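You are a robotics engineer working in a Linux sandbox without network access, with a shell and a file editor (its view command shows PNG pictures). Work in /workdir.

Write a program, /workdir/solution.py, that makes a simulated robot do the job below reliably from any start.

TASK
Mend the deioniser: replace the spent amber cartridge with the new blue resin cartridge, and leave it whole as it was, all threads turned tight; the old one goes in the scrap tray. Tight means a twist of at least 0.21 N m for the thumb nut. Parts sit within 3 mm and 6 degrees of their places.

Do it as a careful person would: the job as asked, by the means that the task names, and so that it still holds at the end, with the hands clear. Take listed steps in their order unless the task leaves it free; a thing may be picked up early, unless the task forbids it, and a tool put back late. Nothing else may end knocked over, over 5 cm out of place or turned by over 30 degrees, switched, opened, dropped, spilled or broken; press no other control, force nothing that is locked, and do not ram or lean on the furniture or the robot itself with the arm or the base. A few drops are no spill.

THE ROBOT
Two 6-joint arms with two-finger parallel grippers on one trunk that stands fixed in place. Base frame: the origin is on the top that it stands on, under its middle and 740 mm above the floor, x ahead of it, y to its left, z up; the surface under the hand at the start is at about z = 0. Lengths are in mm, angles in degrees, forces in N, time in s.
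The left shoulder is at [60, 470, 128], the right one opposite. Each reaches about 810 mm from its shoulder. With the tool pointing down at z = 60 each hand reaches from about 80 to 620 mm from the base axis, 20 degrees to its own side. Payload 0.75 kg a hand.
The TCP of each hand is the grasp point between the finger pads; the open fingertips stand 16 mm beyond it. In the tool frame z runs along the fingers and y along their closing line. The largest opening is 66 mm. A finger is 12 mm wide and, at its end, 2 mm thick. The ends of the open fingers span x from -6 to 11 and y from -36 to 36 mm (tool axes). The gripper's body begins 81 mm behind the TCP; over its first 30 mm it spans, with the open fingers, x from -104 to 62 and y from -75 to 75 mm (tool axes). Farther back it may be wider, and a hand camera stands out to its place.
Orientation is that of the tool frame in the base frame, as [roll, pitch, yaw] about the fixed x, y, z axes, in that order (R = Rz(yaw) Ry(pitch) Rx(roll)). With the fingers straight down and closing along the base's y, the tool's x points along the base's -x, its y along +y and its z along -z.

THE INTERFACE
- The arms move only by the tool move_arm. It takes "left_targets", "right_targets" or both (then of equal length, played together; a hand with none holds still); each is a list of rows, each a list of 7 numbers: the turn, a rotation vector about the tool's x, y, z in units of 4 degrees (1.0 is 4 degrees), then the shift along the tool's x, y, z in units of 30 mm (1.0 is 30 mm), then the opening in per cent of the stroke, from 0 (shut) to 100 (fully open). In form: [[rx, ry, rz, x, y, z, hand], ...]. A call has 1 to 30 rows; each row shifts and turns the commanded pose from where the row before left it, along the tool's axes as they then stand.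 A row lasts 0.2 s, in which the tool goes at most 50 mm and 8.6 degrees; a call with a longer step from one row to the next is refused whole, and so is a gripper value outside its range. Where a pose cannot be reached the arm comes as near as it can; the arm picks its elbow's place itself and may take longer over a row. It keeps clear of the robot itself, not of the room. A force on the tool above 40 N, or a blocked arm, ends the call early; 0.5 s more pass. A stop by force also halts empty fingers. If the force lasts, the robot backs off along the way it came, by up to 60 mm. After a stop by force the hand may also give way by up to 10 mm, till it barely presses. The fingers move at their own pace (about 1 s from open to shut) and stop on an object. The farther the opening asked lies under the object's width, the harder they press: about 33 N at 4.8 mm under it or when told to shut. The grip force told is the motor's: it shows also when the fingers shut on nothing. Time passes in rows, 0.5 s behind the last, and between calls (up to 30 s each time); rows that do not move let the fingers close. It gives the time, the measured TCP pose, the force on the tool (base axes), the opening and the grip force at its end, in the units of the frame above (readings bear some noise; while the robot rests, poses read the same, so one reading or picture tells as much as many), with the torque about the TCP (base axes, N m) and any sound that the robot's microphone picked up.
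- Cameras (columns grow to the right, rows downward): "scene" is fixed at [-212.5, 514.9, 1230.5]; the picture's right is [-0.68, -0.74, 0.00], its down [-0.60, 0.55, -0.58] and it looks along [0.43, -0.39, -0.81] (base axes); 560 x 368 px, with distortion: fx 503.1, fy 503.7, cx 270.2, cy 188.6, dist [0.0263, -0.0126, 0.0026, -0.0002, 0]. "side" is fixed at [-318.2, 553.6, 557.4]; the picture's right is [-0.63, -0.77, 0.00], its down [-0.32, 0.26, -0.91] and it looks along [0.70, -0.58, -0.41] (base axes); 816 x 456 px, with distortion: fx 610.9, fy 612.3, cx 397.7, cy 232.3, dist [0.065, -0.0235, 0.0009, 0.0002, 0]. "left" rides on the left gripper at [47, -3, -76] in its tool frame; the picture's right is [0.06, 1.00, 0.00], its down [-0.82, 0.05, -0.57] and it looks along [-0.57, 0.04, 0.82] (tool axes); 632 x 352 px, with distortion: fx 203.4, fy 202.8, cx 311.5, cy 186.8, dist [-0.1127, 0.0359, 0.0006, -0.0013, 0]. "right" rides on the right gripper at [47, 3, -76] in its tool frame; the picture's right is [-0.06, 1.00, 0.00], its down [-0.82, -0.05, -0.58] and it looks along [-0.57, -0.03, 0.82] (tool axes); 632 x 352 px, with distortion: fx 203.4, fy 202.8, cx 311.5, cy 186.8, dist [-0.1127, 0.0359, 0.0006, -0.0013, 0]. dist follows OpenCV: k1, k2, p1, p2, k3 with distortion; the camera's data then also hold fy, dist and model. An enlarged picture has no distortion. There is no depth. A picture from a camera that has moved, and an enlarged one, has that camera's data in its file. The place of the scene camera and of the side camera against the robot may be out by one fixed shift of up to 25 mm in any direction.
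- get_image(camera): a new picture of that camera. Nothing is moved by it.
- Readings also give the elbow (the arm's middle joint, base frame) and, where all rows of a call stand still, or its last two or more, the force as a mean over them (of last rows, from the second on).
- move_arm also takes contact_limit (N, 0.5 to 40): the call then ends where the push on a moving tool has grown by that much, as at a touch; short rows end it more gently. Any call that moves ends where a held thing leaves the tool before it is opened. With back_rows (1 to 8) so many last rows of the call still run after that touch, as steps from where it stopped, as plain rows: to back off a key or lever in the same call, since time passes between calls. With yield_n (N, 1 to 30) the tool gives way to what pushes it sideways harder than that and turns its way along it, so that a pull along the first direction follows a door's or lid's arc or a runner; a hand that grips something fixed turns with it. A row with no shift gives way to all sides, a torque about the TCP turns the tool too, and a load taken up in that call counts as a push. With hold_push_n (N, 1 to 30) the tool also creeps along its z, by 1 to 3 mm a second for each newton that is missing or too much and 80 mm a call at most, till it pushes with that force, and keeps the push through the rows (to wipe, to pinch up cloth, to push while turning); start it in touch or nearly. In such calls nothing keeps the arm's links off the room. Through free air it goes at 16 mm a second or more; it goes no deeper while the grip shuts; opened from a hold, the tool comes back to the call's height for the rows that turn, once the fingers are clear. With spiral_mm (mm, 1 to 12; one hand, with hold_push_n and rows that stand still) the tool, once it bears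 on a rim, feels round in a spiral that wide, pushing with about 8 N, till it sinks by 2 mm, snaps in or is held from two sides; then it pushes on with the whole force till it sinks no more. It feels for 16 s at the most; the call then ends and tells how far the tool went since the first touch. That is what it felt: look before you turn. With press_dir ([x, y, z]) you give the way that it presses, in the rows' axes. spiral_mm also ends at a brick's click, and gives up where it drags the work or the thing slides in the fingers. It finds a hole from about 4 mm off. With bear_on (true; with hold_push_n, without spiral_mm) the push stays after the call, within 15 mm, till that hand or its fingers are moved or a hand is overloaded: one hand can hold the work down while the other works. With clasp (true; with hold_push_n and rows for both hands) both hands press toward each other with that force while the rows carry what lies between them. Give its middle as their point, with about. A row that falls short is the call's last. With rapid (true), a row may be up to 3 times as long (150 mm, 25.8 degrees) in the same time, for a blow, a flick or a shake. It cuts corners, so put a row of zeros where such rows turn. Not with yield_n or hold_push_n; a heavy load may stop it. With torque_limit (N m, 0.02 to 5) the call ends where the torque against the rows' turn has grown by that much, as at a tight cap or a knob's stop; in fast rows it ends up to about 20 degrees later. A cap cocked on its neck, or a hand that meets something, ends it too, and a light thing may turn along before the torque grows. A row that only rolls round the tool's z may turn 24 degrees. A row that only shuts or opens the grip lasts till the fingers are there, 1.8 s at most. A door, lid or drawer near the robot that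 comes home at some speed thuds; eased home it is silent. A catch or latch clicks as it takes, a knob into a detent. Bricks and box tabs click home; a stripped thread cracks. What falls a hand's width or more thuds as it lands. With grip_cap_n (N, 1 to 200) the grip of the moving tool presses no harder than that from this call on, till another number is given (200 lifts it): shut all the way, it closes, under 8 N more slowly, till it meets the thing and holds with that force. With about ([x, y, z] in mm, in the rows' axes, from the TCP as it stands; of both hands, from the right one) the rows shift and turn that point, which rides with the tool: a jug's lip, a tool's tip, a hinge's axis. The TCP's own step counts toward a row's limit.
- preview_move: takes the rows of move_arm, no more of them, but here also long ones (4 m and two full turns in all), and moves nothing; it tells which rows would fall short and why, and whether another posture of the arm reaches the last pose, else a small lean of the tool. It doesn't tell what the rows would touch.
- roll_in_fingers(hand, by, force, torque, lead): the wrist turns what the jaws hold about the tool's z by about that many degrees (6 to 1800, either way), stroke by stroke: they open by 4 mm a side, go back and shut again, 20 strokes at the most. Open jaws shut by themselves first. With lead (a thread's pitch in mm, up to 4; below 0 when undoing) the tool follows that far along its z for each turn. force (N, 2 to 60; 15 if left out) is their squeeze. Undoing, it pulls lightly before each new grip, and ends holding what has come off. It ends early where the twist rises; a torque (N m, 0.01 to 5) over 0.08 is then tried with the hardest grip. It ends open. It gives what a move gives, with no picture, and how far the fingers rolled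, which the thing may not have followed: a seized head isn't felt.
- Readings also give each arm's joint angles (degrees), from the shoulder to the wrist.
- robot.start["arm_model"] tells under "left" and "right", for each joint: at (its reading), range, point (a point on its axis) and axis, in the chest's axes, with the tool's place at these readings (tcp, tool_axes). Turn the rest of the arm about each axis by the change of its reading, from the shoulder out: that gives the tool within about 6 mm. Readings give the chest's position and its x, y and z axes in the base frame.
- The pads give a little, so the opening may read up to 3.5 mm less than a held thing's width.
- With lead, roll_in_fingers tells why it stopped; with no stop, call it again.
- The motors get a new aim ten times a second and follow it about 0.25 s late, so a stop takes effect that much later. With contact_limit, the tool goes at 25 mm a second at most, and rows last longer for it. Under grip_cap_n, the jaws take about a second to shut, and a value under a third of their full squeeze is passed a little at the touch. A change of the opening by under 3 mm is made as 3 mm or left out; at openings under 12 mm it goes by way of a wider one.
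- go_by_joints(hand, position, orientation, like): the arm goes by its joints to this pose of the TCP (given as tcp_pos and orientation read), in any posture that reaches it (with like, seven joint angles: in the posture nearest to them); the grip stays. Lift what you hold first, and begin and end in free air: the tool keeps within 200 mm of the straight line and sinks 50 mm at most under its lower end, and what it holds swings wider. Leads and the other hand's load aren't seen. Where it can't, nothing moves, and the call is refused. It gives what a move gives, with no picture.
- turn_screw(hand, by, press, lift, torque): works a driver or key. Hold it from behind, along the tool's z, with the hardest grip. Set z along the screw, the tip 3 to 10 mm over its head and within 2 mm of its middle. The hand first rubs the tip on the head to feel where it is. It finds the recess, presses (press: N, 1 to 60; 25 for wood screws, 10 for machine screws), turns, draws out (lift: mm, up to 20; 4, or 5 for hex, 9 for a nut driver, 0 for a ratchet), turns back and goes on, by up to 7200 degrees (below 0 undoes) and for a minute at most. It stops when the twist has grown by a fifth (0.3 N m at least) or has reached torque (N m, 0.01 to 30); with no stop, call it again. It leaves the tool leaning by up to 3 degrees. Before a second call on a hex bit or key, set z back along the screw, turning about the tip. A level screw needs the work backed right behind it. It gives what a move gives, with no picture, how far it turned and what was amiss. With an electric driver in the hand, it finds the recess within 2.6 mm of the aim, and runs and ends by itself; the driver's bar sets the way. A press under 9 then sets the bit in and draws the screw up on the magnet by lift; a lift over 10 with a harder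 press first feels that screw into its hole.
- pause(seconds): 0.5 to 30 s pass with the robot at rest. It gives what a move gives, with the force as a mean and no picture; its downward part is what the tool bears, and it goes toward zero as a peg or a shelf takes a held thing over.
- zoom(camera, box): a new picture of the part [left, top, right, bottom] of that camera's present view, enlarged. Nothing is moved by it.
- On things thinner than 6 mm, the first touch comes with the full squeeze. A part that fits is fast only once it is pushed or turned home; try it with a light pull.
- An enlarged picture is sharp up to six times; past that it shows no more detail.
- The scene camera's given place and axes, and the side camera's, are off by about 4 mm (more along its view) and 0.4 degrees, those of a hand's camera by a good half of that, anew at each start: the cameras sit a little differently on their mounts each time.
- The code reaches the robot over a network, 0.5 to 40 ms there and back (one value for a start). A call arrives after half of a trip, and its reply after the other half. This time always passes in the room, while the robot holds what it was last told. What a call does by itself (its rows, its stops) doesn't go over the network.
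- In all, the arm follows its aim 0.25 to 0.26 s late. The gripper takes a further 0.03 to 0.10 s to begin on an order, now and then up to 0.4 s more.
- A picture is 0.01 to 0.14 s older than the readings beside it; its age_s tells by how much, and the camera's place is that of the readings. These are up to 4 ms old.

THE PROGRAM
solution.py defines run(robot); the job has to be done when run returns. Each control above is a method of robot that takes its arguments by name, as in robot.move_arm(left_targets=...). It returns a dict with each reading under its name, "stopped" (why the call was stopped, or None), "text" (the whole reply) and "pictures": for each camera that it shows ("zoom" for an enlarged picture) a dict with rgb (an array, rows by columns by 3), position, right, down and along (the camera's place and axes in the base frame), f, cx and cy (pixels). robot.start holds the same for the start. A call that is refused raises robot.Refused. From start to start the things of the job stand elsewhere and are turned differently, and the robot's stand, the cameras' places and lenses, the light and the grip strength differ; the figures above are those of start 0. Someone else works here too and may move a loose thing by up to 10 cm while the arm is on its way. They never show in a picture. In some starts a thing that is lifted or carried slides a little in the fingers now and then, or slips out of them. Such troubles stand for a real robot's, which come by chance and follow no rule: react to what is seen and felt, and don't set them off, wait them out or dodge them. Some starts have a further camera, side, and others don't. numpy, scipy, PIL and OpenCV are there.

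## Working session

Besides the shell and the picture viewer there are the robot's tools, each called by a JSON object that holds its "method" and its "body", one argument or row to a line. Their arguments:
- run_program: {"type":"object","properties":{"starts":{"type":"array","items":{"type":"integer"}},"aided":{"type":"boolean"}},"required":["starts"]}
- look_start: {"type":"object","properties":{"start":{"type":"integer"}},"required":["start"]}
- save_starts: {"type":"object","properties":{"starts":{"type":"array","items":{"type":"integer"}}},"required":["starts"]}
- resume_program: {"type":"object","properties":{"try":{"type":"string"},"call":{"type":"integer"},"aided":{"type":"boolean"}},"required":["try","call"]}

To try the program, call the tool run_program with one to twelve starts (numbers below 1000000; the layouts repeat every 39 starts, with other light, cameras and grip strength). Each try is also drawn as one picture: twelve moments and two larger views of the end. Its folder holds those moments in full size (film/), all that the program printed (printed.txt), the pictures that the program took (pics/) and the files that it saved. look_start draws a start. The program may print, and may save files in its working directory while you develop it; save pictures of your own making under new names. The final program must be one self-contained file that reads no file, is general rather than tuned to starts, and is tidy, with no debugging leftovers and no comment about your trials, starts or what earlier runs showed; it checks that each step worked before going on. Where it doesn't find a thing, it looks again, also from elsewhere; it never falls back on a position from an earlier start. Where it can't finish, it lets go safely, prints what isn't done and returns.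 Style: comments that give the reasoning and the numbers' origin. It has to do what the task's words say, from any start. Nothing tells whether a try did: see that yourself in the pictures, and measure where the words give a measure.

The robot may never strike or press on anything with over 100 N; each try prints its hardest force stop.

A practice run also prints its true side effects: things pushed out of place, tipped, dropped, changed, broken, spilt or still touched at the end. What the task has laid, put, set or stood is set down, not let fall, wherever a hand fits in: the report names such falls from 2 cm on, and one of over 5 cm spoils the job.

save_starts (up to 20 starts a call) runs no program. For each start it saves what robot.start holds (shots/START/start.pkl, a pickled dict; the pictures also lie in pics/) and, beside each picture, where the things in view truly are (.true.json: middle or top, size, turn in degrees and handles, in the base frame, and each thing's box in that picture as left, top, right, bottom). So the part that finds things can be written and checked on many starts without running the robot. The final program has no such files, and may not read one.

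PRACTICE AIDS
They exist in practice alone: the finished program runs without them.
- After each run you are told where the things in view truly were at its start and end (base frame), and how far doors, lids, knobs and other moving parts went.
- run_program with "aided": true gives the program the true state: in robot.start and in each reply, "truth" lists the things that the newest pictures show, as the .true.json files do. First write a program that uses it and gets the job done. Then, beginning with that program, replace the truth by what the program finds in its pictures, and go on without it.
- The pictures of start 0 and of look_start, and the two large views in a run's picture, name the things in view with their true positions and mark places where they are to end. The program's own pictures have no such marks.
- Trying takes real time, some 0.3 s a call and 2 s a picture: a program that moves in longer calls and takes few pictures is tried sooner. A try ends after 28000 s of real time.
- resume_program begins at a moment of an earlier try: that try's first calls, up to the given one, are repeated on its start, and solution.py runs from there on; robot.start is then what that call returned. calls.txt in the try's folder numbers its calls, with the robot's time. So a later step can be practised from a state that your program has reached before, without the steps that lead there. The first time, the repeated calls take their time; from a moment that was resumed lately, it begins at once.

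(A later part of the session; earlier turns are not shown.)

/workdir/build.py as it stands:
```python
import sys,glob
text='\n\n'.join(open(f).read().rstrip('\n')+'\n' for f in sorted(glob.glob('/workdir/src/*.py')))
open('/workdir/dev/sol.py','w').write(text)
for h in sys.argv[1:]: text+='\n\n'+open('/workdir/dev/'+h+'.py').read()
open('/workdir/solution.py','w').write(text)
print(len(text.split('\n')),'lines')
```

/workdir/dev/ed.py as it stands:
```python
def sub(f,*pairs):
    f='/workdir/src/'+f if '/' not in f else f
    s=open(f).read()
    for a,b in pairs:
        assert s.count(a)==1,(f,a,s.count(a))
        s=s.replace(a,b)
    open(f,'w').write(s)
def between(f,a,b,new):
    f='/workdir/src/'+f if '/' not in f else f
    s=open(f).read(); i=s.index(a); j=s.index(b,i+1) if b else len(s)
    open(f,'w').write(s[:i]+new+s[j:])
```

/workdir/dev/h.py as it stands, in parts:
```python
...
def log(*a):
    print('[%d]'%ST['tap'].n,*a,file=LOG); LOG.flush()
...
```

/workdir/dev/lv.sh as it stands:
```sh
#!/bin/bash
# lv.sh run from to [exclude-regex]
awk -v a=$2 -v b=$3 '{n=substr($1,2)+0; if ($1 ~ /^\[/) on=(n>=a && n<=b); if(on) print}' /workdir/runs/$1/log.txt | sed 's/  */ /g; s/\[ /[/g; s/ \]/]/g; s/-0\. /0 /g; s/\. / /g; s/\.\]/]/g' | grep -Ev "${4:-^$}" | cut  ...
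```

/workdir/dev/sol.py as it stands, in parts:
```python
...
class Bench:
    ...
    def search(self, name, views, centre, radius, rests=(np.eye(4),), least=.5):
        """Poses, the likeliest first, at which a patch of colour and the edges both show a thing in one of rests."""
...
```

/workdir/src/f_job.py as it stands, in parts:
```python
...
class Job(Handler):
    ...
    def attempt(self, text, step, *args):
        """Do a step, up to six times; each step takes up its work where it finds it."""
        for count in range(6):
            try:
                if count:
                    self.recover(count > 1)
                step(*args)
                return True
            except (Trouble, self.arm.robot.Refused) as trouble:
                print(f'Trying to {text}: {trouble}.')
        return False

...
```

{"method": "resume_program", "body": {
  "try": "053_start72",
  "call": 475,
  "aided": true
}}

```text
start 72: the program ran to its end; ended at 718 s after 90 calls; force stops 0; side effects: none; picture: runs/056_start72/film.png
truly, at the start (base frame, mm): deioniser base middle [316.0, 161.0, 67.0], turned -91.0 degrees; carbon cartridge middle [316.0, 219.0, 64.0], turned -91.0 degrees; blue resin cartridge middle [211.0, 44.0, 42.0], turned -170.0 degrees; fine filter cartridge middle [315.0, 103.0, 64.0], turned -91.0 degrees; deioniser head middle [316.0, 161.0, 105.0], turned -91.0 degrees; pressure sleeve middle [317.0, 261.0, 118.0], turned -91.0 degrees; pressure sleeve middle [315.0, 61.0, 118.0], turned -91.0 degrees; thumb nut middle [317.0, 261.0, 131.0], turned -91.0 degrees; thumb nut middle [315.0, 61.0, 131.0], turned -91.0 degrees; spent amber cartridge middle [316.0, 161.0, 64.0], turned -91.0 degrees; spent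 tray top [182.0, -98.0, 4.0], turned -83.0 degrees; sonde body middle [340.0, -480.0, 38.0], turned -90.0 degrees; leaflet middle [531.0, 181.0, 133.0], turned -92.0 degrees; sealing ring middle [215.0, -480.0, 16.0], turned -90.0 degrees; battery middle [248.0, -355.0, 30.0], turned -90.0 degrees; battery middle [202.0, -355.0, 30.0], turned -90.0 degrees
truly, at the end (base frame, mm): deioniser base middle [312.0, 161.0, 67.0], turned -92.0 degrees; carbon cartridge middle [315.0, 219.0, 64.0], turned -92.0 degrees; cartridge seal middle [315.0, 219.0, 95.0], turned -92.0 degrees; blue resin cartridge middle [152.0, 62.0, 42.0], turned 65.0 degrees; cartridge seal middle [152.0, 61.0, 73.0], turned 128.0 degrees; fine filter cartridge middle [310.0, 103.0, 64.0], turned -92.0 degrees; cartridge seal middle [310.0, 103.0, 95.0], turned -92.0 degrees; deioniser head middle [198.0, 235.0, 8.0], turned -105.0 degrees; pressure sleeve middle [291.0, 388.0, 5.0], turned -72.0 degrees; pressure sleeve middle [94.0, 115.0, 5.0], turned -122.0 degrees; thumb nut middle [354.0, 350.0, 8.0], turned -165.0 degrees; thumb nut middle [82.0, 199.0, 8.0], turned 119.0 degrees; spent amber cartridge middle [146.0, -92.0, 46.0], turned -127.0 degrees; spent tray top [182.0, -98.0, 4.0], turned -83.0 degrees; leaflet middle [531.0, 181.0, 133.0], turned -92.0 degrees; sonde body middle [340.0, -480.0, 38.0], turned -90.0 degrees
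nut 1 True 564
real 55 s cpu 11
```

```bash
cd /workdir; dev/lv.sh 056_start72 475 700 " ex |sight|roll -?[0-9]+ q7" | grep -v "TRUTH deion" | cut -c1-150 | head -70
```

```text
[476] travel [405.4 272.7 61.9] roll -45 r 397 err [1.4 3.4 1.2 0 -0.3 0.1]
[481] settle True 1 [0.3 0.1 0.6] [0 -0.2 0.1] 
[483] plunge 17.5 of 17.7 n2 Fz 2.2 z 22.5
[485] grip 0 20 w 29.1 18.4 dev [-103.8 89.6 22.6]
[489] hold nut 1 [1.4 -0.4 6.3] [28.9 -0] True
[490] travel [355.4 351.9 42.2] roll -38 r 318 err [0.5 1.7 0.8 0 0.2 0.6]
[491] hold nut 1 [1.3 -0.4 6.8] [29.5 0] True
[494] plunge 7.8 of 13.4 n2 Fz 7.1 z 22.4
[498] travel [362 375.3 53.5] roll -87 r 316 err [2.8 0.5 2.5 -0.2 -0.6 0.2]
[503] settle True 1 [0.3 -0.1 0.5] [-0.1 -0.2 -0.2] 
[505] plunge 18.1 of 18.0 n2 Fz 1.5 z 20.0
[507] grip 0 20 w 28.8 18.4 dev [-198 33.5 20.1]
[511] hold nut 1 [-1.5 -0.5 8.3] [45.2 -0.2] True
[512] travel [119.9 257.2 42.4] roll -60 r 221 err [-6.7 2.5 -1.9 0.9 1.6 0.3]
[513] hold nut 1 [-1.6 -0.7 7.5] [45.3 -0.1] True
[517] plunge 8.7 of 14.3 n3 Fz 12.1 z 21.3
[521] travel [154.8 282.5 67.4] roll -73 r 210 err [-1.3 3.6 -2.9 1 0.6 0.1]
[525] settle True 0 [-0.4 0.5 -0.7] [0.2 0.2 0.1] 
[527] plunge 30.2 of 29.5 n2 Fz 0.7 z 24.6
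[529] grip 0 20 w 28.5 19.5 dev [-100.5 -177.7 24.4]
[533] hold nut 1 [-3.2 -0.9 19.4] [35.1 -0.3] True
[535] travel [357.4 359.3 37.3] roll 95 r 317 err [-0.4 1.4 0.6 0.4 -0.1 -0.3]
[536] hold nut 1 [-3.2 -0.5 17.5] [34.9 0] True
[539] plunge 6.3 of 14.7 n2 Fz 7.3 z 18.2
[543] travel [355.3 349.2 63.4] roll 97 r 319 err [-2.2 -2.1 -2.6 0 0.9 -0.1]
[548] settle True 1 [0.3 0.5 -0.6] [0.3 0 -0.3] 
[550] plunge 19.0 of 17.9 n2 Fz 1.1 z 20.4
[552] grip 0 20 w 28.5 19.3 dev [-189.5 31.3 20.8]
[556] hold nut 1 [-1.2 0 20.4] [0.9 -0] True
[557] travel [355.8 349.1 40.5] roll 97 r 319 err [-0.8 1.7 -0.2 0 0.2 -0.1]
[558] hold nut 1 [-1.2 0.2 19.8] [0.9 0.1] True
[561] plunge 6.8 of 13.4 n2 Fz 8.9 z 20.5
[565] TRUTH thumb nut [354 350 8] y-165 t0| thumb nut [82 199 8] y119 t0|
```

```bash
cd /workdir; python - <<'EOF'
import sys; sys.path.insert(0,'/workdir/dev')
from ed import *
sub('f_job.py',("except (Trouble, self.arm.robot.Refused) as trouble:","except (Trouble, self.arm.robot.Refused, np.linalg.LinAlgError) as trouble:"))
EOF
cp -r src dev/bak/src_057; python build.py h; echo '{"draw":0}' > dev/cfg.json
```

```text
1899 lines
```

{"method": "run_program", "body": {
  "starts": [20,21,24,26,28,29],
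  "aided": true
}}

```text
start 20: the program ran to its end; ended at 992 s after 761 calls; force stops 0; side effects: none; picture: runs/057_start20/film.png
truly, at the start (base frame, mm): deioniser base middle [211.0, 190.0, 67.0], turned -63.0 degrees; carbon cartridge middle [185.0, 242.0, 64.0], turned -63.0 degrees; blue resin cartridge middle [386.0, 227.0, 42.0], turned 178.0 degrees; fine filter cartridge middle [238.0, 138.0, 64.0], turned -63.0 degrees; deioniser head middle [211.0, 190.0, 105.0], turned -63.0 degrees; pressure sleeve middle [166.0, 279.0, 118.0], turned -63.0 degrees; pressure sleeve middle [257.0, 101.0, 118.0], turned -63.0 degrees; thumb nut middle [166.0, 279.0, 131.0], turned -63.0 degrees; thumb nut middle [257.0, 101.0, 131.0], turned -63.0 degrees; spent amber cartridge middle [211.0, 190.0, 64.0], turned -63.0 degrees; spent tray top [298.0, -50.0, 4.0], turned -104.0 degrees; sonde body middle [340.0, -480.0, 38.0], turned -90.0 degrees; sealing ring middle [215.0, -480.0, 16.0], turned -90.0 degrees; battery middle [248.0, -355.0, 30.0], turned -90.0 degrees; seal rest middle [215.0, -480.0, 7.0], turned -90.0 degrees; battery middle [202.0, -355.0, 30.0], turned -90.0 degrees
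truly, at the end (base frame, mm): deioniser base middle [211.0, 190.0, 67.0], turned -63.0 degrees; carbon cartridge middle [185.0, 241.0, 64.0], turned -63.0 degrees; blue resin cartridge middle [212.0, 191.0, 64.0], turned 159.0 degrees; fine filter cartridge middle [238.0, 139.0, 64.0], turned -63.0 degrees; deioniser head middle [211.0, 191.0, 105.0], turned -63.0 degrees; pressure sleeve middle [166.0, 279.0, 118.0], turned -63.0 degrees; pressure sleeve middle [258.0, 102.0, 117.0], turned -63.0 degrees; thumb nut middle [166.0, 279.0, 131.0], turned -84.0 degrees; thumb nut middle [257.0, 101.0, 130.0], turned 59.0 degrees; spent amber cartridge middle [263.0, -23.0, 46.0], turned -69.0 degrees; spent tray top [298.0, -50.0, 4.0], turned -104.0 degrees; sonde body middle [340.0, -480.0, 38.0], turned -90.0 degrees; sealing ring middle [215.0, -480.0, 16.0], turned -90.0 degrees; battery middle [248.0, -355.0, 30.0], turned -90.0 degrees; seal rest middle [215.0, -480.0, 7.0], turned -90.0 degrees; battery middle [202.0, -355.0, 30.0], turned -90.0 degrees
1@20 2@114 3@209 4@231 5@256 6@282 7@319 8@360 9@399 10@401 11@443 12@477 13@516 14@612 15@714 16@759 17@761 real 836 s cpu 54

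start 21: the program ran to its end; ended at 984 s after 743 calls; force stops 0; side effects: none; picture: runs/057_start21/film.png
truly, at the start (base frame, mm): deioniser base middle [210.0, 217.0, 67.0], turned -80.0 degrees; carbon cartridge middle [200.0, 274.0, 64.0], turned -80.0 degrees; blue resin cartridge middle [340.0, 143.0, 42.0], turned -128.0 degrees; fine filter cartridge middle [219.0, 160.0, 64.0], turned -80.0 degrees; deioniser head middle [210.0, 217.0, 105.0], turned -80.0 degrees; pressure sleeve middle [193.0, 316.0, 118.0], turned -80.0 degrees; pressure sleeve middle [226.0, 118.0, 118.0], turned -80.0 degrees; thumb nut middle [193.0, 316.0, 131.0], turned -80.0 degrees; thumb nut middle [226.0, 118.0, 131.0], turned -80.0 degrees; spent amber cartridge middle [210.0, 217.0, 64.0], turned -80.0 degrees; spent tray top [313.0, -76.0, 4.0], turned -60.0 degrees; sonde body middle [340.0, -480.0, 38.0], turned -90.0 degrees; sealing ring middle [215.0, -480.0, 16.0], turned -90.0 degrees; battery middle [248.0, -355.0, 30.0], turned -90.0 degrees; seal rest middle [215.0, -480.0, 7.0], turned -90.0 degrees; battery middle [202.0, -355.0, 30.0], turned -90.0 degrees
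truly, at the end (base frame, mm): deioniser base middle [210.0, 217.0, 67.0], turned -80.0 degrees; carbon cartridge middle [200.0, 274.0, 64.0], turned -80.0 degrees; blue resin cartridge middle [210.0, 217.0, 64.0], turned -133.0 degrees; fine filter cartridge middle [219.0, 160.0, 64.0], turned -80.0 degrees; deioniser head middle [210.0, 216.0, 105.0], turned -80.0 degrees; pressure sleeve middle [193.0, 315.0, 118.0], turned -79.0 degrees; pressure sleeve middle [227.0, 119.0, 118.0], turned -6.0 degrees; thumb nut middle [193.0, 315.0, 131.0], turned -107.0 degrees; thumb nut middle [226.0, 118.0, 130.0], turned 84.0 degrees; spent amber cartridge middle [341.0, -51.0, 46.0], turned -92.0 degrees; spent tray top [313.0, -76.0, 4.0], turned -60.0 degrees; sonde body middle [340.0, -480.0, 38.0], turned -90.0 degrees; sealing ring middle [215.0, -480.0, 16.0], turned -90.0 degrees; battery middle [248.0, -355.0, 30.0], turned -90.0 degrees; seal rest middle [215.0, -480.0, 7.0], turned -90.0 degrees; battery middle [202.0, -355.0, 30.0], turned -90.0 degrees
1@20 2@114 3@213 4@234 5@257 6@280 7@323 8@356 9@390 10@392 11@430 12@465 13@501 14@598 15@695 16@741 17@743 real 835 s cpu 53

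start 24: the program ran to its end; ended at 1119 s after 858 calls; force stops 0; side effects: none; picture: runs/057_start24/film.png
truly, at the start (base frame, mm): deioniser base middle [204.0, 273.0, 67.0], turned -88.0 degrees; carbon cartridge middle [202.0, 331.0, 64.0], turned -88.0 degrees; blue resin cartridge middle [329.0, 247.0, 42.0], turned 16.0 degrees; fine filter cartridge middle [206.0, 215.0, 64.0], turned -88.0 degrees; deioniser head middle [204.0, 273.0, 105.0], turned -88.0 degrees; pressure sleeve middle [201.0, 373.0, 118.0], turned -88.0 degrees; pressure sleeve middle [207.0, 173.0, 118.0], turned -88.0 degrees; thumb nut middle [201.0, 373.0, 131.0], turned -88.0 degrees; thumb nut middle [207.0, 173.0, 131.0], turned -88.0 degrees; spent amber cartridge middle [204.0, 273.0, 64.0], turned -88.0 degrees; spent tray top [189.0, 28.0, 4.0], turned 53.0 degrees; sonde body middle [340.0, -430.0, 38.0], turned -90.0 degrees; sealing ring middle [215.0, -430.0, 16.0], turned -90.0 degrees; seal rest middle [215.0, -430.0, 7.0], turned -90.0 degrees; battery middle [248.0, -305.0, 30.0], turned -90.0 degrees; battery middle [202.0, -305.0, 30.0], turned -90.0 degrees
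truly, at the end (base frame, mm): deioniser base middle [197.0, 276.0, 67.0], turned -89.0 degrees; carbon cartridge middle [196.0, 333.0, 64.0], turned -89.0 degrees; blue resin cartridge middle [197.0, 276.0, 64.0], turned 1.0 degrees; fine filter cartridge middle [198.0, 218.0, 64.0], turned -89.0 degrees; deioniser head middle [197.0, 276.0, 105.0], turned -89.0 degrees; pressure sleeve middle [195.0, 375.0, 118.0], turned -88.0 degrees; pressure sleeve middle [199.0, 176.0, 118.0], turned -89.0 degrees; thumb nut middle [195.0, 376.0, 131.0], turned -174.0 degrees; thumb nut middle [198.0, 176.0, 130.0], turned 47.0 degrees; spent amber cartridge middle [165.0, 65.0, 46.0], turned -111.0 degrees; spent tray top [189.0, 28.0, 4.0], turned 53.0 degrees; sonde body middle [340.0, -430.0, 38.0], turned -90.0 degrees; sealing ring middle [215.0, -430.0, 16.0], turned -90.0 degrees; scrap tray middle [189.0, 28.0, 12.0], turned 53.0 degrees; seal rest middle [215.0, -430.0, 7.0], turned -90.0 degrees; battery middle [248.0, -305.0, 30.0], turned -90.0 degrees
1@20 2@118 Trying to take off the nut 2: the nut 2 is not between the fingers.
3@238 4@259 5@284 6@311 7@346 8@374 9@403 10@405 11@498 12@536 13@575 14@673 15@777 16@856 17@858 real 875 s cpu 70

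start 26: the program ran to its end; ended at 1048 s after 795 calls; force stops 0; side effects: none; picture: runs/057_start26/film.png
truly, at the start (base frame, mm): deioniser base middle [214.0, 224.0, 67.0], turned -136.0 degrees; carbon cartridge middle [255.0, 264.0, 64.0], turned -136.0 degrees; blue resin cartridge middle [390.0, 232.0, 42.0], turned 31.0 degrees; fine filter cartridge middle [172.0, 183.0, 64.0], turned -136.0 degrees; deioniser head middle [214.0, 224.0, 105.0], turned -136.0 degrees; pressure sleeve middle [285.0, 294.0, 118.0], turned -136.0 degrees; pressure sleeve middle [142.0, 154.0, 118.0], turned -136.0 degrees; thumb nut middle [285.0, 294.0, 131.0], turned -136.0 degrees; thumb nut middle [142.0, 154.0, 131.0], turned -136.0 degrees; spent amber cartridge middle [214.0, 224.0, 64.0], turned -136.0 degrees; spent tray top [232.0, -65.0, 4.0], turned -86.0 degrees; sonde body middle [340.0, -480.0, 38.0], turned -90.0 degrees; sealing ring middle [215.0, -480.0, 16.0], turned -90.0 degrees; battery middle [248.0, -355.0, 30.0], turned -90.0 degrees; seal rest middle [215.0, -480.0, 7.0], turned -90.0 degrees; battery middle [202.0, -355.0, 30.0], turned -90.0 degrees
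truly, at the end (base frame, mm): deioniser base middle [213.0, 224.0, 67.0], turned -136.0 degrees; carbon cartridge middle [255.0, 265.0, 64.0], turned -136.0 degrees; blue resin cartridge middle [213.0, 224.0, 64.0], turned 1.0 degrees; fine filter cartridge middle [171.0, 184.0, 64.0], turned -135.0 degrees; deioniser head middle [213.0, 224.0, 105.0], turned -135.0 degrees; pressure sleeve middle [284.0, 294.0, 118.0], turned -137.0 degrees; pressure sleeve middle [142.0, 155.0, 118.0], turned -91.0 degrees; thumb nut middle [285.0, 294.0, 131.0], turned 17.0 degrees; thumb nut middle [141.0, 155.0, 131.0], turned -96.0 degrees; spent amber cartridge middle [194.0, -54.0, 46.0], turned -146.0 degrees; spent tray top [232.0, -65.0, 4.0], turned -86.0 degrees; sonde body middle [340.0, -480.0, 38.0], turned -90.0 degrees; sealing ring middle [215.0, -480.0, 16.0], turned -90.0 degrees; battery middle [248.0, -355.0, 30.0], turned -90.0 degrees; seal rest middle [215.0, -480.0, 7.0], turned -90.0 degrees; battery middle [202.0, -355.0, 30.0], turned -90.0 degrees
1@21 Trying to take off the nut 1: stopped in row 6 (left hand): the held thing left the tool; the commanded pose is now the measured one.
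2@162 3@259 4@281 5@303 6@327 7@368 8@397 9@429 10@431 11@466 12@501 13@534 14@630 15@729 16@793 17@795 real 870 s cpu 61

start 28: the program ran to its end; ended at 983 s after 755 calls; force stops 0; side effects: none; picture: runs/057_start28/film.png
truly, at the start (base frame, mm): deioniser base middle [236.0, 199.0, 67.0], turned -44.0 degrees; carbon cartridge middle [194.0, 239.0, 64.0], turned -44.0 degrees; blue resin cartridge middle [301.0, 425.0, 42.0], turned 121.0 degrees; fine filter cartridge middle [278.0, 159.0, 64.0], turned -44.0 degrees; deioniser head middle [236.0, 199.0, 105.0], turned -44.0 degrees; pressure sleeve middle [164.0, 268.0, 118.0], turned -44.0 degrees; pressure sleeve middle [308.0, 130.0, 118.0], turned -44.0 degrees; thumb nut middle [164.0, 268.0, 131.0], turned -44.0 degrees; thumb nut middle [308.0, 130.0, 131.0], turned -44.0 degrees; spent amber cartridge middle [236.0, 199.0, 64.0], turned -44.0 degrees; spent tray top [326.0, -80.0, 4.0], turned -21.0 degrees; sonde body middle [340.0, -480.0, 38.0], turned -90.0 degrees; sealing ring middle [215.0, -480.0, 16.0], turned -90.0 degrees; battery middle [248.0, -355.0, 30.0], turned -90.0 degrees; seal rest middle [215.0, -480.0, 7.0], turned -90.0 degrees; battery middle [202.0, -355.0, 30.0], turned -90.0 degrees
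truly, at the end (base frame, mm): deioniser base middle [236.0, 199.0, 67.0], turned -44.0 degrees; carbon cartridge middle [194.0, 239.0, 64.0], turned -44.0 degrees; blue resin cartridge middle [236.0, 199.0, 64.0], turned 62.0 degrees; fine filter cartridge middle [278.0, 159.0, 64.0], turned -44.0 degrees; deioniser head middle [236.0, 199.0, 105.0], turned -44.0 degrees; pressure sleeve middle [164.0, 268.0, 118.0], turned -29.0 degrees; pressure sleeve middle [309.0, 130.0, 118.0], turned 16.0 degrees; thumb nut middle [164.0, 268.0, 131.0], turned 173.0 degrees; thumb nut middle [308.0, 130.0, 131.0], turned -51.0 degrees; spent amber cartridge middle [332.0, -40.0, 46.0], turned -51.0 degrees; spent tray top [326.0, -80.0, 4.0], turned -21.0 degrees; sonde body middle [340.0, -480.0, 38.0], turned -90.0 degrees; sealing ring middle [215.0, -480.0, 16.0], turned -90.0 degrees; battery middle [248.0, -355.0, 30.0], turned -90.0 degrees; seal rest middle [215.0, -480.0, 7.0], turned -90.0 degrees; battery middle [202.0, -355.0, 30.0], turned -90.0 degrees
1@20 2@112 3@212 4@235 5@258 6@285 7@323 8@355 9@385 10@387 11@423 12@458 13@495 14@590 15@681 16@753 17@755 real 808 s cpu 54

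start 29: the program ran to its end; ended at 975 s after 750 calls; force stops 0; side effects: none; picture: runs/057_start29/film.png
truly, at the start (base frame, mm): deioniser base middle [170.0, 152.0, 67.0], turned -112.0 degrees; carbon cartridge middle [191.0, 206.0, 64.0], turned -112.0 degrees; blue resin cartridge middle [331.0, 158.0, 42.0], turned 138.0 degrees; fine filter cartridge middle [148.0, 98.0, 64.0], turned -112.0 degrees; deioniser head middle [170.0, 152.0, 105.0], turned -112.0 degrees; pressure sleeve middle [206.0, 245.0, 118.0], turned -112.0 degrees; pressure sleeve middle [133.0, 59.0, 118.0], turned -112.0 degrees; thumb nut middle [206.0, 245.0, 131.0], turned -112.0 degrees; thumb nut middle [133.0, 59.0, 131.0], turned -112.0 degrees; spent amber cartridge middle [170.0, 152.0, 64.0], turned -112.0 degrees; spent tray top [366.0, 31.0, 4.0], turned 124.0 degrees; sonde body middle [340.0, -480.0, 38.0], turned -90.0 degrees; sealing ring middle [215.0, -480.0, 16.0], turned -90.0 degrees; battery middle [248.0, -355.0, 30.0], turned -90.0 degrees; seal rest middle [215.0, -480.0, 7.0], turned -90.0 degrees; battery middle [202.0, -355.0, 30.0], turned -90.0 degrees
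truly, at the end (base frame, mm): deioniser base middle [169.0, 152.0, 67.0], turned -112.0 degrees; carbon cartridge middle [191.0, 206.0, 64.0], turned -112.0 degrees; blue resin cartridge middle [169.0, 152.0, 64.0], turned 131.0 degrees; fine filter cartridge middle [148.0, 98.0, 64.0], turned -111.0 degrees; deioniser head middle [169.0, 152.0, 105.0], turned -111.0 degrees; pressure sleeve middle [206.0, 244.0, 118.0], turned -110.0 degrees; pressure sleeve middle [132.0, 59.0, 118.0], turned -5.0 degrees; thumb nut middle [206.0, 245.0, 131.0], turned 117.0 degrees; thumb nut middle [132.0, 59.0, 130.0], turned 124.0 degrees; spent amber cartridge middle [349.0, 33.0, 46.0], turned -101.0 degrees; spent tray top [366.0, 31.0, 4.0], turned 124.0 degrees; sonde body middle [340.0, -480.0, 38.0], turned -90.0 degrees; sealing ring middle [215.0, -480.0, 16.0], turned -90.0 degrees; battery middle [248.0, -355.0, 30.0], turned -90.0 degrees; seal rest middle [215.0, -480.0, 7.0], turned -90.0 degrees; battery middle [202.0, -355.0, 30.0], turned -90.0 degrees
1@20 2@112 3@212 4@234 5@259 6@285 7@330 8@365 9@401 10@403 11@446 12@482 13@517 14@611 15@705 16@748 17@750 real 814 s cpu 54
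```

```bash
cd /workdir; cat > dev/sum.py <<'EOF'
import sys,re,glob
for d in sorted(glob.glob('/workdir/runs/'+sys.argv[1]+'*')):
    L=open(d+'/log.txt').read().split('\n'); step=-1; out=[]; tq=[]; last=[]; nset=0; pl={}
    for l in L:
        m=re.search(r'== STEP (\d+)',l)
        if m: step=int(m[1])
        n=l.split(']')[0][1:]
        if ' XX ' in l: out.append('XX@%s'%n)
        if 'settle False' in l: nset+=1
        if re.search(r'sight .* False',l): out.append('sight@%s'%n)
        if re.search(r'hold .* False',l): out.append('hold@%s'%n)
        if 'SOUGHT' in l and 'tray' not in l: out.append('sought@%s'%n)
        if '## MOVED' in l and 'base' not in l: out.append('moved@%s'%n)
        if '!!' in l: out.append('!!@%s'%n)
        if 'plunge' in l: pl[step]=pl.get(step,0)+1
        m=re.search(r' M (-?[\d.]+)',l)
        if m and step==15: last.append(float(m[1]))
        m=re.search(r'tighten (nut \d) ([\d.]+) friction ([\d.]+)',l)
        if m: tq.append('%s:%d°%.2f'%(m[1][-1],float(m[2]),min(last[-2:])-float(m[3]))); last=[]
    print(d.split('start')[1],'settleF',nset,'plunges',''.join(str(min(pl.get(i,0),9)) for i in range(1,16)),*tq,*out)
EOF
python dev/sum.py 057; dev/lv.sh 057_start24 118 175 "TRUTH" | cut -c1-140
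```

```text
20 settleF 2 plunges 332223230333222 2:115°0.29 1:17°0.28 hold@334 hold@338
21 settleF 0 plunges 332223230333222 2:115°0.28 1:20°0.29
24 settleF 1 plunges 342223230833224 2:121°0.29 1:13°0.31 XX@202
26 settleF 1 plunges 632223230333223 2:96°0.29 1:43°0.12 2:9°0.28 !!@107 XX@107 sought@118
28 settleF 0 plunges 332223230333224 2:113°0.27 1:27°0.35 2:9°0.27
29 settleF 4 plunges 332223230333222 2:110°0.27 1:9°0.31
[118] == STEP 2 take_off nut 2
[121] travel [202.7 169.8 186.4] roll -129 r 332 err [-4.3 -3.1 1.9 -0.6 0.3 -0.6]
[124] sight [-0.5 -1.3 1 -0.1 -0.2 0] sc 0.93/602 True 
[124] ex nut 2 [-0.1 0 0 0 0 0] sc 0.99/219 
[125] settle True 0 [-0.8 0.2 -0.4] [0 0.2 -0] 
[127] plunge 17.2 of 17.1 n2 Fz 0.5 z 144.4
[129] grip 0 200 w 28.6 32.7 dev [99.9 2.2 144.7]
[131] roll -130 q7 3.5 M -0.08 F [-3.7 4.7 4.9] dev [96.5 -1.6 145.1] 
[133] roll -130 q7 133.2 M -0.08 F [1.7 -7.7 -1.2] dev [102.3 -4.2 145.6] 
[137] settle True 1 [-1.9 0.1 -0.5] [0 0.2 -0.1] 
[138] grip 0 20 w 29.0 18.2 dev [99.8 0.1 146.1]
[140] roll -135 q7 -0.4 M -0.09 F [-2.8 1.3 3.3] dev [97 -3.3 146.1] 
[142] roll -135 q7 134.1 M -0.03 F [2.9 -8.3 0.3] dev [102.2 -5 147] 
[146] settle True 1 [0.3 -0.4 -1.6] [-0.2 0.1 -0.2] 
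[147] grip 0 20 w 28.3 19.5 dev [99.7 -1.5 146.9]
[149] roll -134 q7 -0.3 M -0.06 F [-4 5.1 -0.2] dev [97.5 -4.1 147.2] 
[151] roll -134 q7 133.7 M -0.07 F [1.8 -6.6 -2.1] dev [100.4 -4.4 147.5] 
[155] settle True 1 [-1.4 1.1 -0.3] [0.1 0.1 -0.1] 
[156] grip 0 20 w 28.3 19.0 dev [100.4 0 147.7]
[158] roll -134 q7 -0.3 M -0.06 F [-4 6.4 4] dev [95.9 -4.4 147.7] 
[160] roll -134 q7 133.8 M -0.10 F [3 -8.8 -0.3] dev [101.8 -5.8 148.1] 
[164] settle True 1 [-0.1 -0.1 0.1] [-0.4 -0.2 -0.4] 
[165] grip 0 20 w 28.6 17.5 dev [100.4 -1.4 148]
[167] roll -135 q7 -0.3 M -0.08 F [-4.1 8.3 3.5] dev [96.7 -4.9 148.2] 
[169] roll -135 q7 134.1 M -0.02 F [1.4 -4.4 -0.4] dev [100.9 -5.2 148.6] 
[173] settle True 1 [0.7 0.6 1] [-0.4 0 -0.4] 
[174] grip 0 20 w 28.3 19.2 dev [100.5 -1.3 148.2]
```

```bash
cd /workdir; dev/lv.sh 057_start24 190 215 "TRUTH" | cut -c1-140; grep MOVED runs/057_start24/log.txt | cut -c1-120; dev/lv.sh 057_start24 418 498 "TRUTH| ex |hold" | cut -c1-140;  dev/lv.sh 057_start26 760 795 "TRUTH| ex |hold|settle" | cut -c1-140
```

```text
[191] settle True 1 [-0.7 -0.5 -1.4] [-0.4 -0.1 -0.5] 
[192] grip 0 20 w 27.7 19.3 dev [100.7 -0.6 151.9]
[194] ## MOVED deioniser base [201 274 67] [199 271 67] -88.0 0
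[194] roll -134 q7 -0.4 M -0.07 F [-6.5 9.6 7.8] dev [94.9 -6.8 152.2] 
[196] ## MOVED deioniser base [199 271 67] [197 276 67] -89.0 0
[196] roll -134 q7 133.4 M -0.15 F [0.1 -10.4 -6.6] dev [104 -12.3 152.6] 
[200] settle True 1 [0.1 0.7 -0.2] [-0.3 0.1 0.1] 
[201] grip 0 20 w 25.8 19.0 dev [100.4 -0.4 151.8]
[202] XX g take_off unscrew stroke close_on <run_path>.Trouble: the nut 2 is not between the fingers
[207] travel [201.8 168.1 193.8] roll -128 r 333 err [1.1 0.1 1.2 -0.2 -0.4 0.6]
[210] sight [-8.6 2.7 0.2 0 0 -0.9] sc 0.95/623 True first 0.09/59 moved [-6.9 2.6 -0.9]
[210] ex nut 2 [0.1 0 0 0 0 0] sc 1.00/219 
[194] ## MOVED deioniser base [201. 274.  67.] [199. 271.  67.] -88.0 0
[196] ## MOVED deioniser base [199. 271.  67.] [197. 276.  67.] -89.0 0
[425] travel [137.5 275 171.2] roll 158 r 209 err [3.1 1.3 0.7 0.1 -0.2 0.9]
[427] sight [-0.1 -0.4 -0.1 0 0 -0] sc 0.84/366 True 
[433] settle True 5 [0 -0.4 0.1] [-0.1 -0.2 -0.1] terr [1 5.5 -0.9]
[436] plunge 5.8 of 11.8 n3 Fz 7.3 z 152.6
[438] travel [137.3 275.1 170.1] roll 158 r 209 err [-1.5 -0.9 2.5 -0.1 -0.1 -0]
[440] sight [-0.1 -0.2 -0.1 0 0 -0] sc 0.85/308 True 
[445] settle True 4 [0.2 0.2 -0.2] [0 -0.3 0.3] terr [0.6 5.3 -1.1]
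[448] plunge 4.0 of 12.1 n3 Fz 10.6 z 154.6
[450] travel [137.3 275.3 170.2] roll 158 r 209 err [-3.4 1.9 0.9 -0.1 0 -0.1]
[452] sight [-0.1 -0.1 -0.1 0 0 0] sc 0.86/330 True 
[457] settle True 4 [-0.3 0.3 -0.6] [-0.2 0.1 0] terr [0.8 5.3 -1.5]
[460] plunge 4.4 of 12.5 n3 Fz 11.5 z 154.5
[462] travel [137.1 275.5 170] roll 158 r 209 err [-0.3 0.2 -0.2 -0.2 0 -0]
[464] sight [0 -0.1 -0.1 0 0 0] sc 0.82/325 True 
[467] settle True 2 [0.1 0.4 -0.5] [-0.1 -0.3 0.1] terr [1.1 4.7 -1.4]
[469] plunge 4.2 of 12.4 n2 Fz 7.6 z 154.4
[471] travel [137 275.7 169.8] roll 158 r 209 err [-2.3 -0.5 1.9 -0.3 -0.1 -0.2]
[473] sight [0 -0.2 -0.1 0 0 -0] sc 0.85/328 True 
[474] settle True 0 [-0.2 0.1 0.9] [0 -0.1 -0.3] terr [0.2 5.4 -0]
[477] plunge 5.0 of 11.0 n3 Fz 9.3 z 153.0
[479] travel [136.9 275.5 170.6] roll 159 r 209 err [-1.2 -0.2 1.2 -0.7 -0.3 0]
[481] sight [0 -0.1 0 0 0 -0] sc 0.86/342 True 
[485] settle True 3 [0.4 -0.1 -0] [-0.2 -0.4 -0] terr [0.4 5.2 -0.9]
[490] plunge 13.6 of 11.9 n5 Fz 0.8 z 144.4
[493] plunge 1.5 of 7.2 n2 Fz 6.8 z 117.9
[493] press_home 1.8
[498] sight [0.1 0.1 0.2 0 0 -0] sc 0.88/214 True 
[498] seated head True [0.1 0.1 0.8 -0.1 -0.1 -0.2]
[498] == STEP 11 put_on sleeve 1
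[760] sight [0 0.1 0.1 0 0 0] sc 0.84/327 True 
[765] plunge 18.2 of 16.9 n2 Fz -0.8 z 143.5
[767] grip 0 200 w 29.0 33.0 dev [-101.1 0 143.2]
[769] roll 5 q7 120.3 M 0.26 F [-0.8 -1.6 0] dev [-101 0 143.2] 
[770] roll 10 q7 110.0 M 0.34 F [-1.5 -1.6 0.5] dev [-101 0.1 143.2] 
[771] roll 4 q7 106.2 M 0.41 F [-1.2 -0.5 0.1] dev [-101.1 0.2 143.2] 
[772] roll 4 q7 102.1 M 0.31 F [-0.6 -1.1 0] dev [-101.2 0.2 143.2] 
[773] roll 5 q7 96.4 M 0.20 F [-0.1 -1 0.4] dev [-101.3 0.2 143.1] 
[774] roll 15 q7 82.2 M 0.47 F [-0.7 -1.7 1.5] dev [-101.2 0.5 143.2] 
[777] tighten nut 1 43.90909090909091 friction 0.080
[778] travel [136.2 151.6 186.4] roll 135 r 327 err [1.4 -2.1 5.3 -0.7 0.6 0.2]
[781] sight [0.1 -0.3 0 0 0 0] sc 0.94/566 True 
[785] plunge 17.5 of 16.6 n2 Fz -0.4 z 143.6
[787] grip 0 200 w 28.7 32.8 dev [99.4 0.1 143.5]
[789] roll 5 q7 128.1 M 0.36 F [-0.1 -0.8 -0.3] dev [99.6 0.1 143.5] 
[790] roll 4 q7 124.3 M 0.54 F [-2.1 1.8 0.4] dev [99.5 0.1 143.6] 
[793] tighten nut 2 9.454545454545455 friction 0.080
[793] == STEP 16 inspect
[794] travel [194 235.7 228.4] roll 13 r 269 err [0 -0.5 -1.5 0 0.1 0.1]
[795] sight [-0.2 0.2 -0.4 0 0.1 0.1] sc 0.95/322 True 
[795] seated blue True [0.2 -0.6 -0.3 -0.6 -0.1 0]
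[795] sight [0 0 -0.1 0 0 0] sc 0.96/326 True 
[795] seated head True [0 0.1 -0.2 -0.5 -0.1 0.2]
[795] sight [0 0 0 0 0 -0] sc 0.96/327 True 
[795] seated nut 1 True [0 0.2 0.2 -0.1 0 0]
[795] sight [0 0 0 0 0 -0] sc 0.95/329 True 
[795] seated nut 2 True [0.1 0 -0.4 0 0 0]
```

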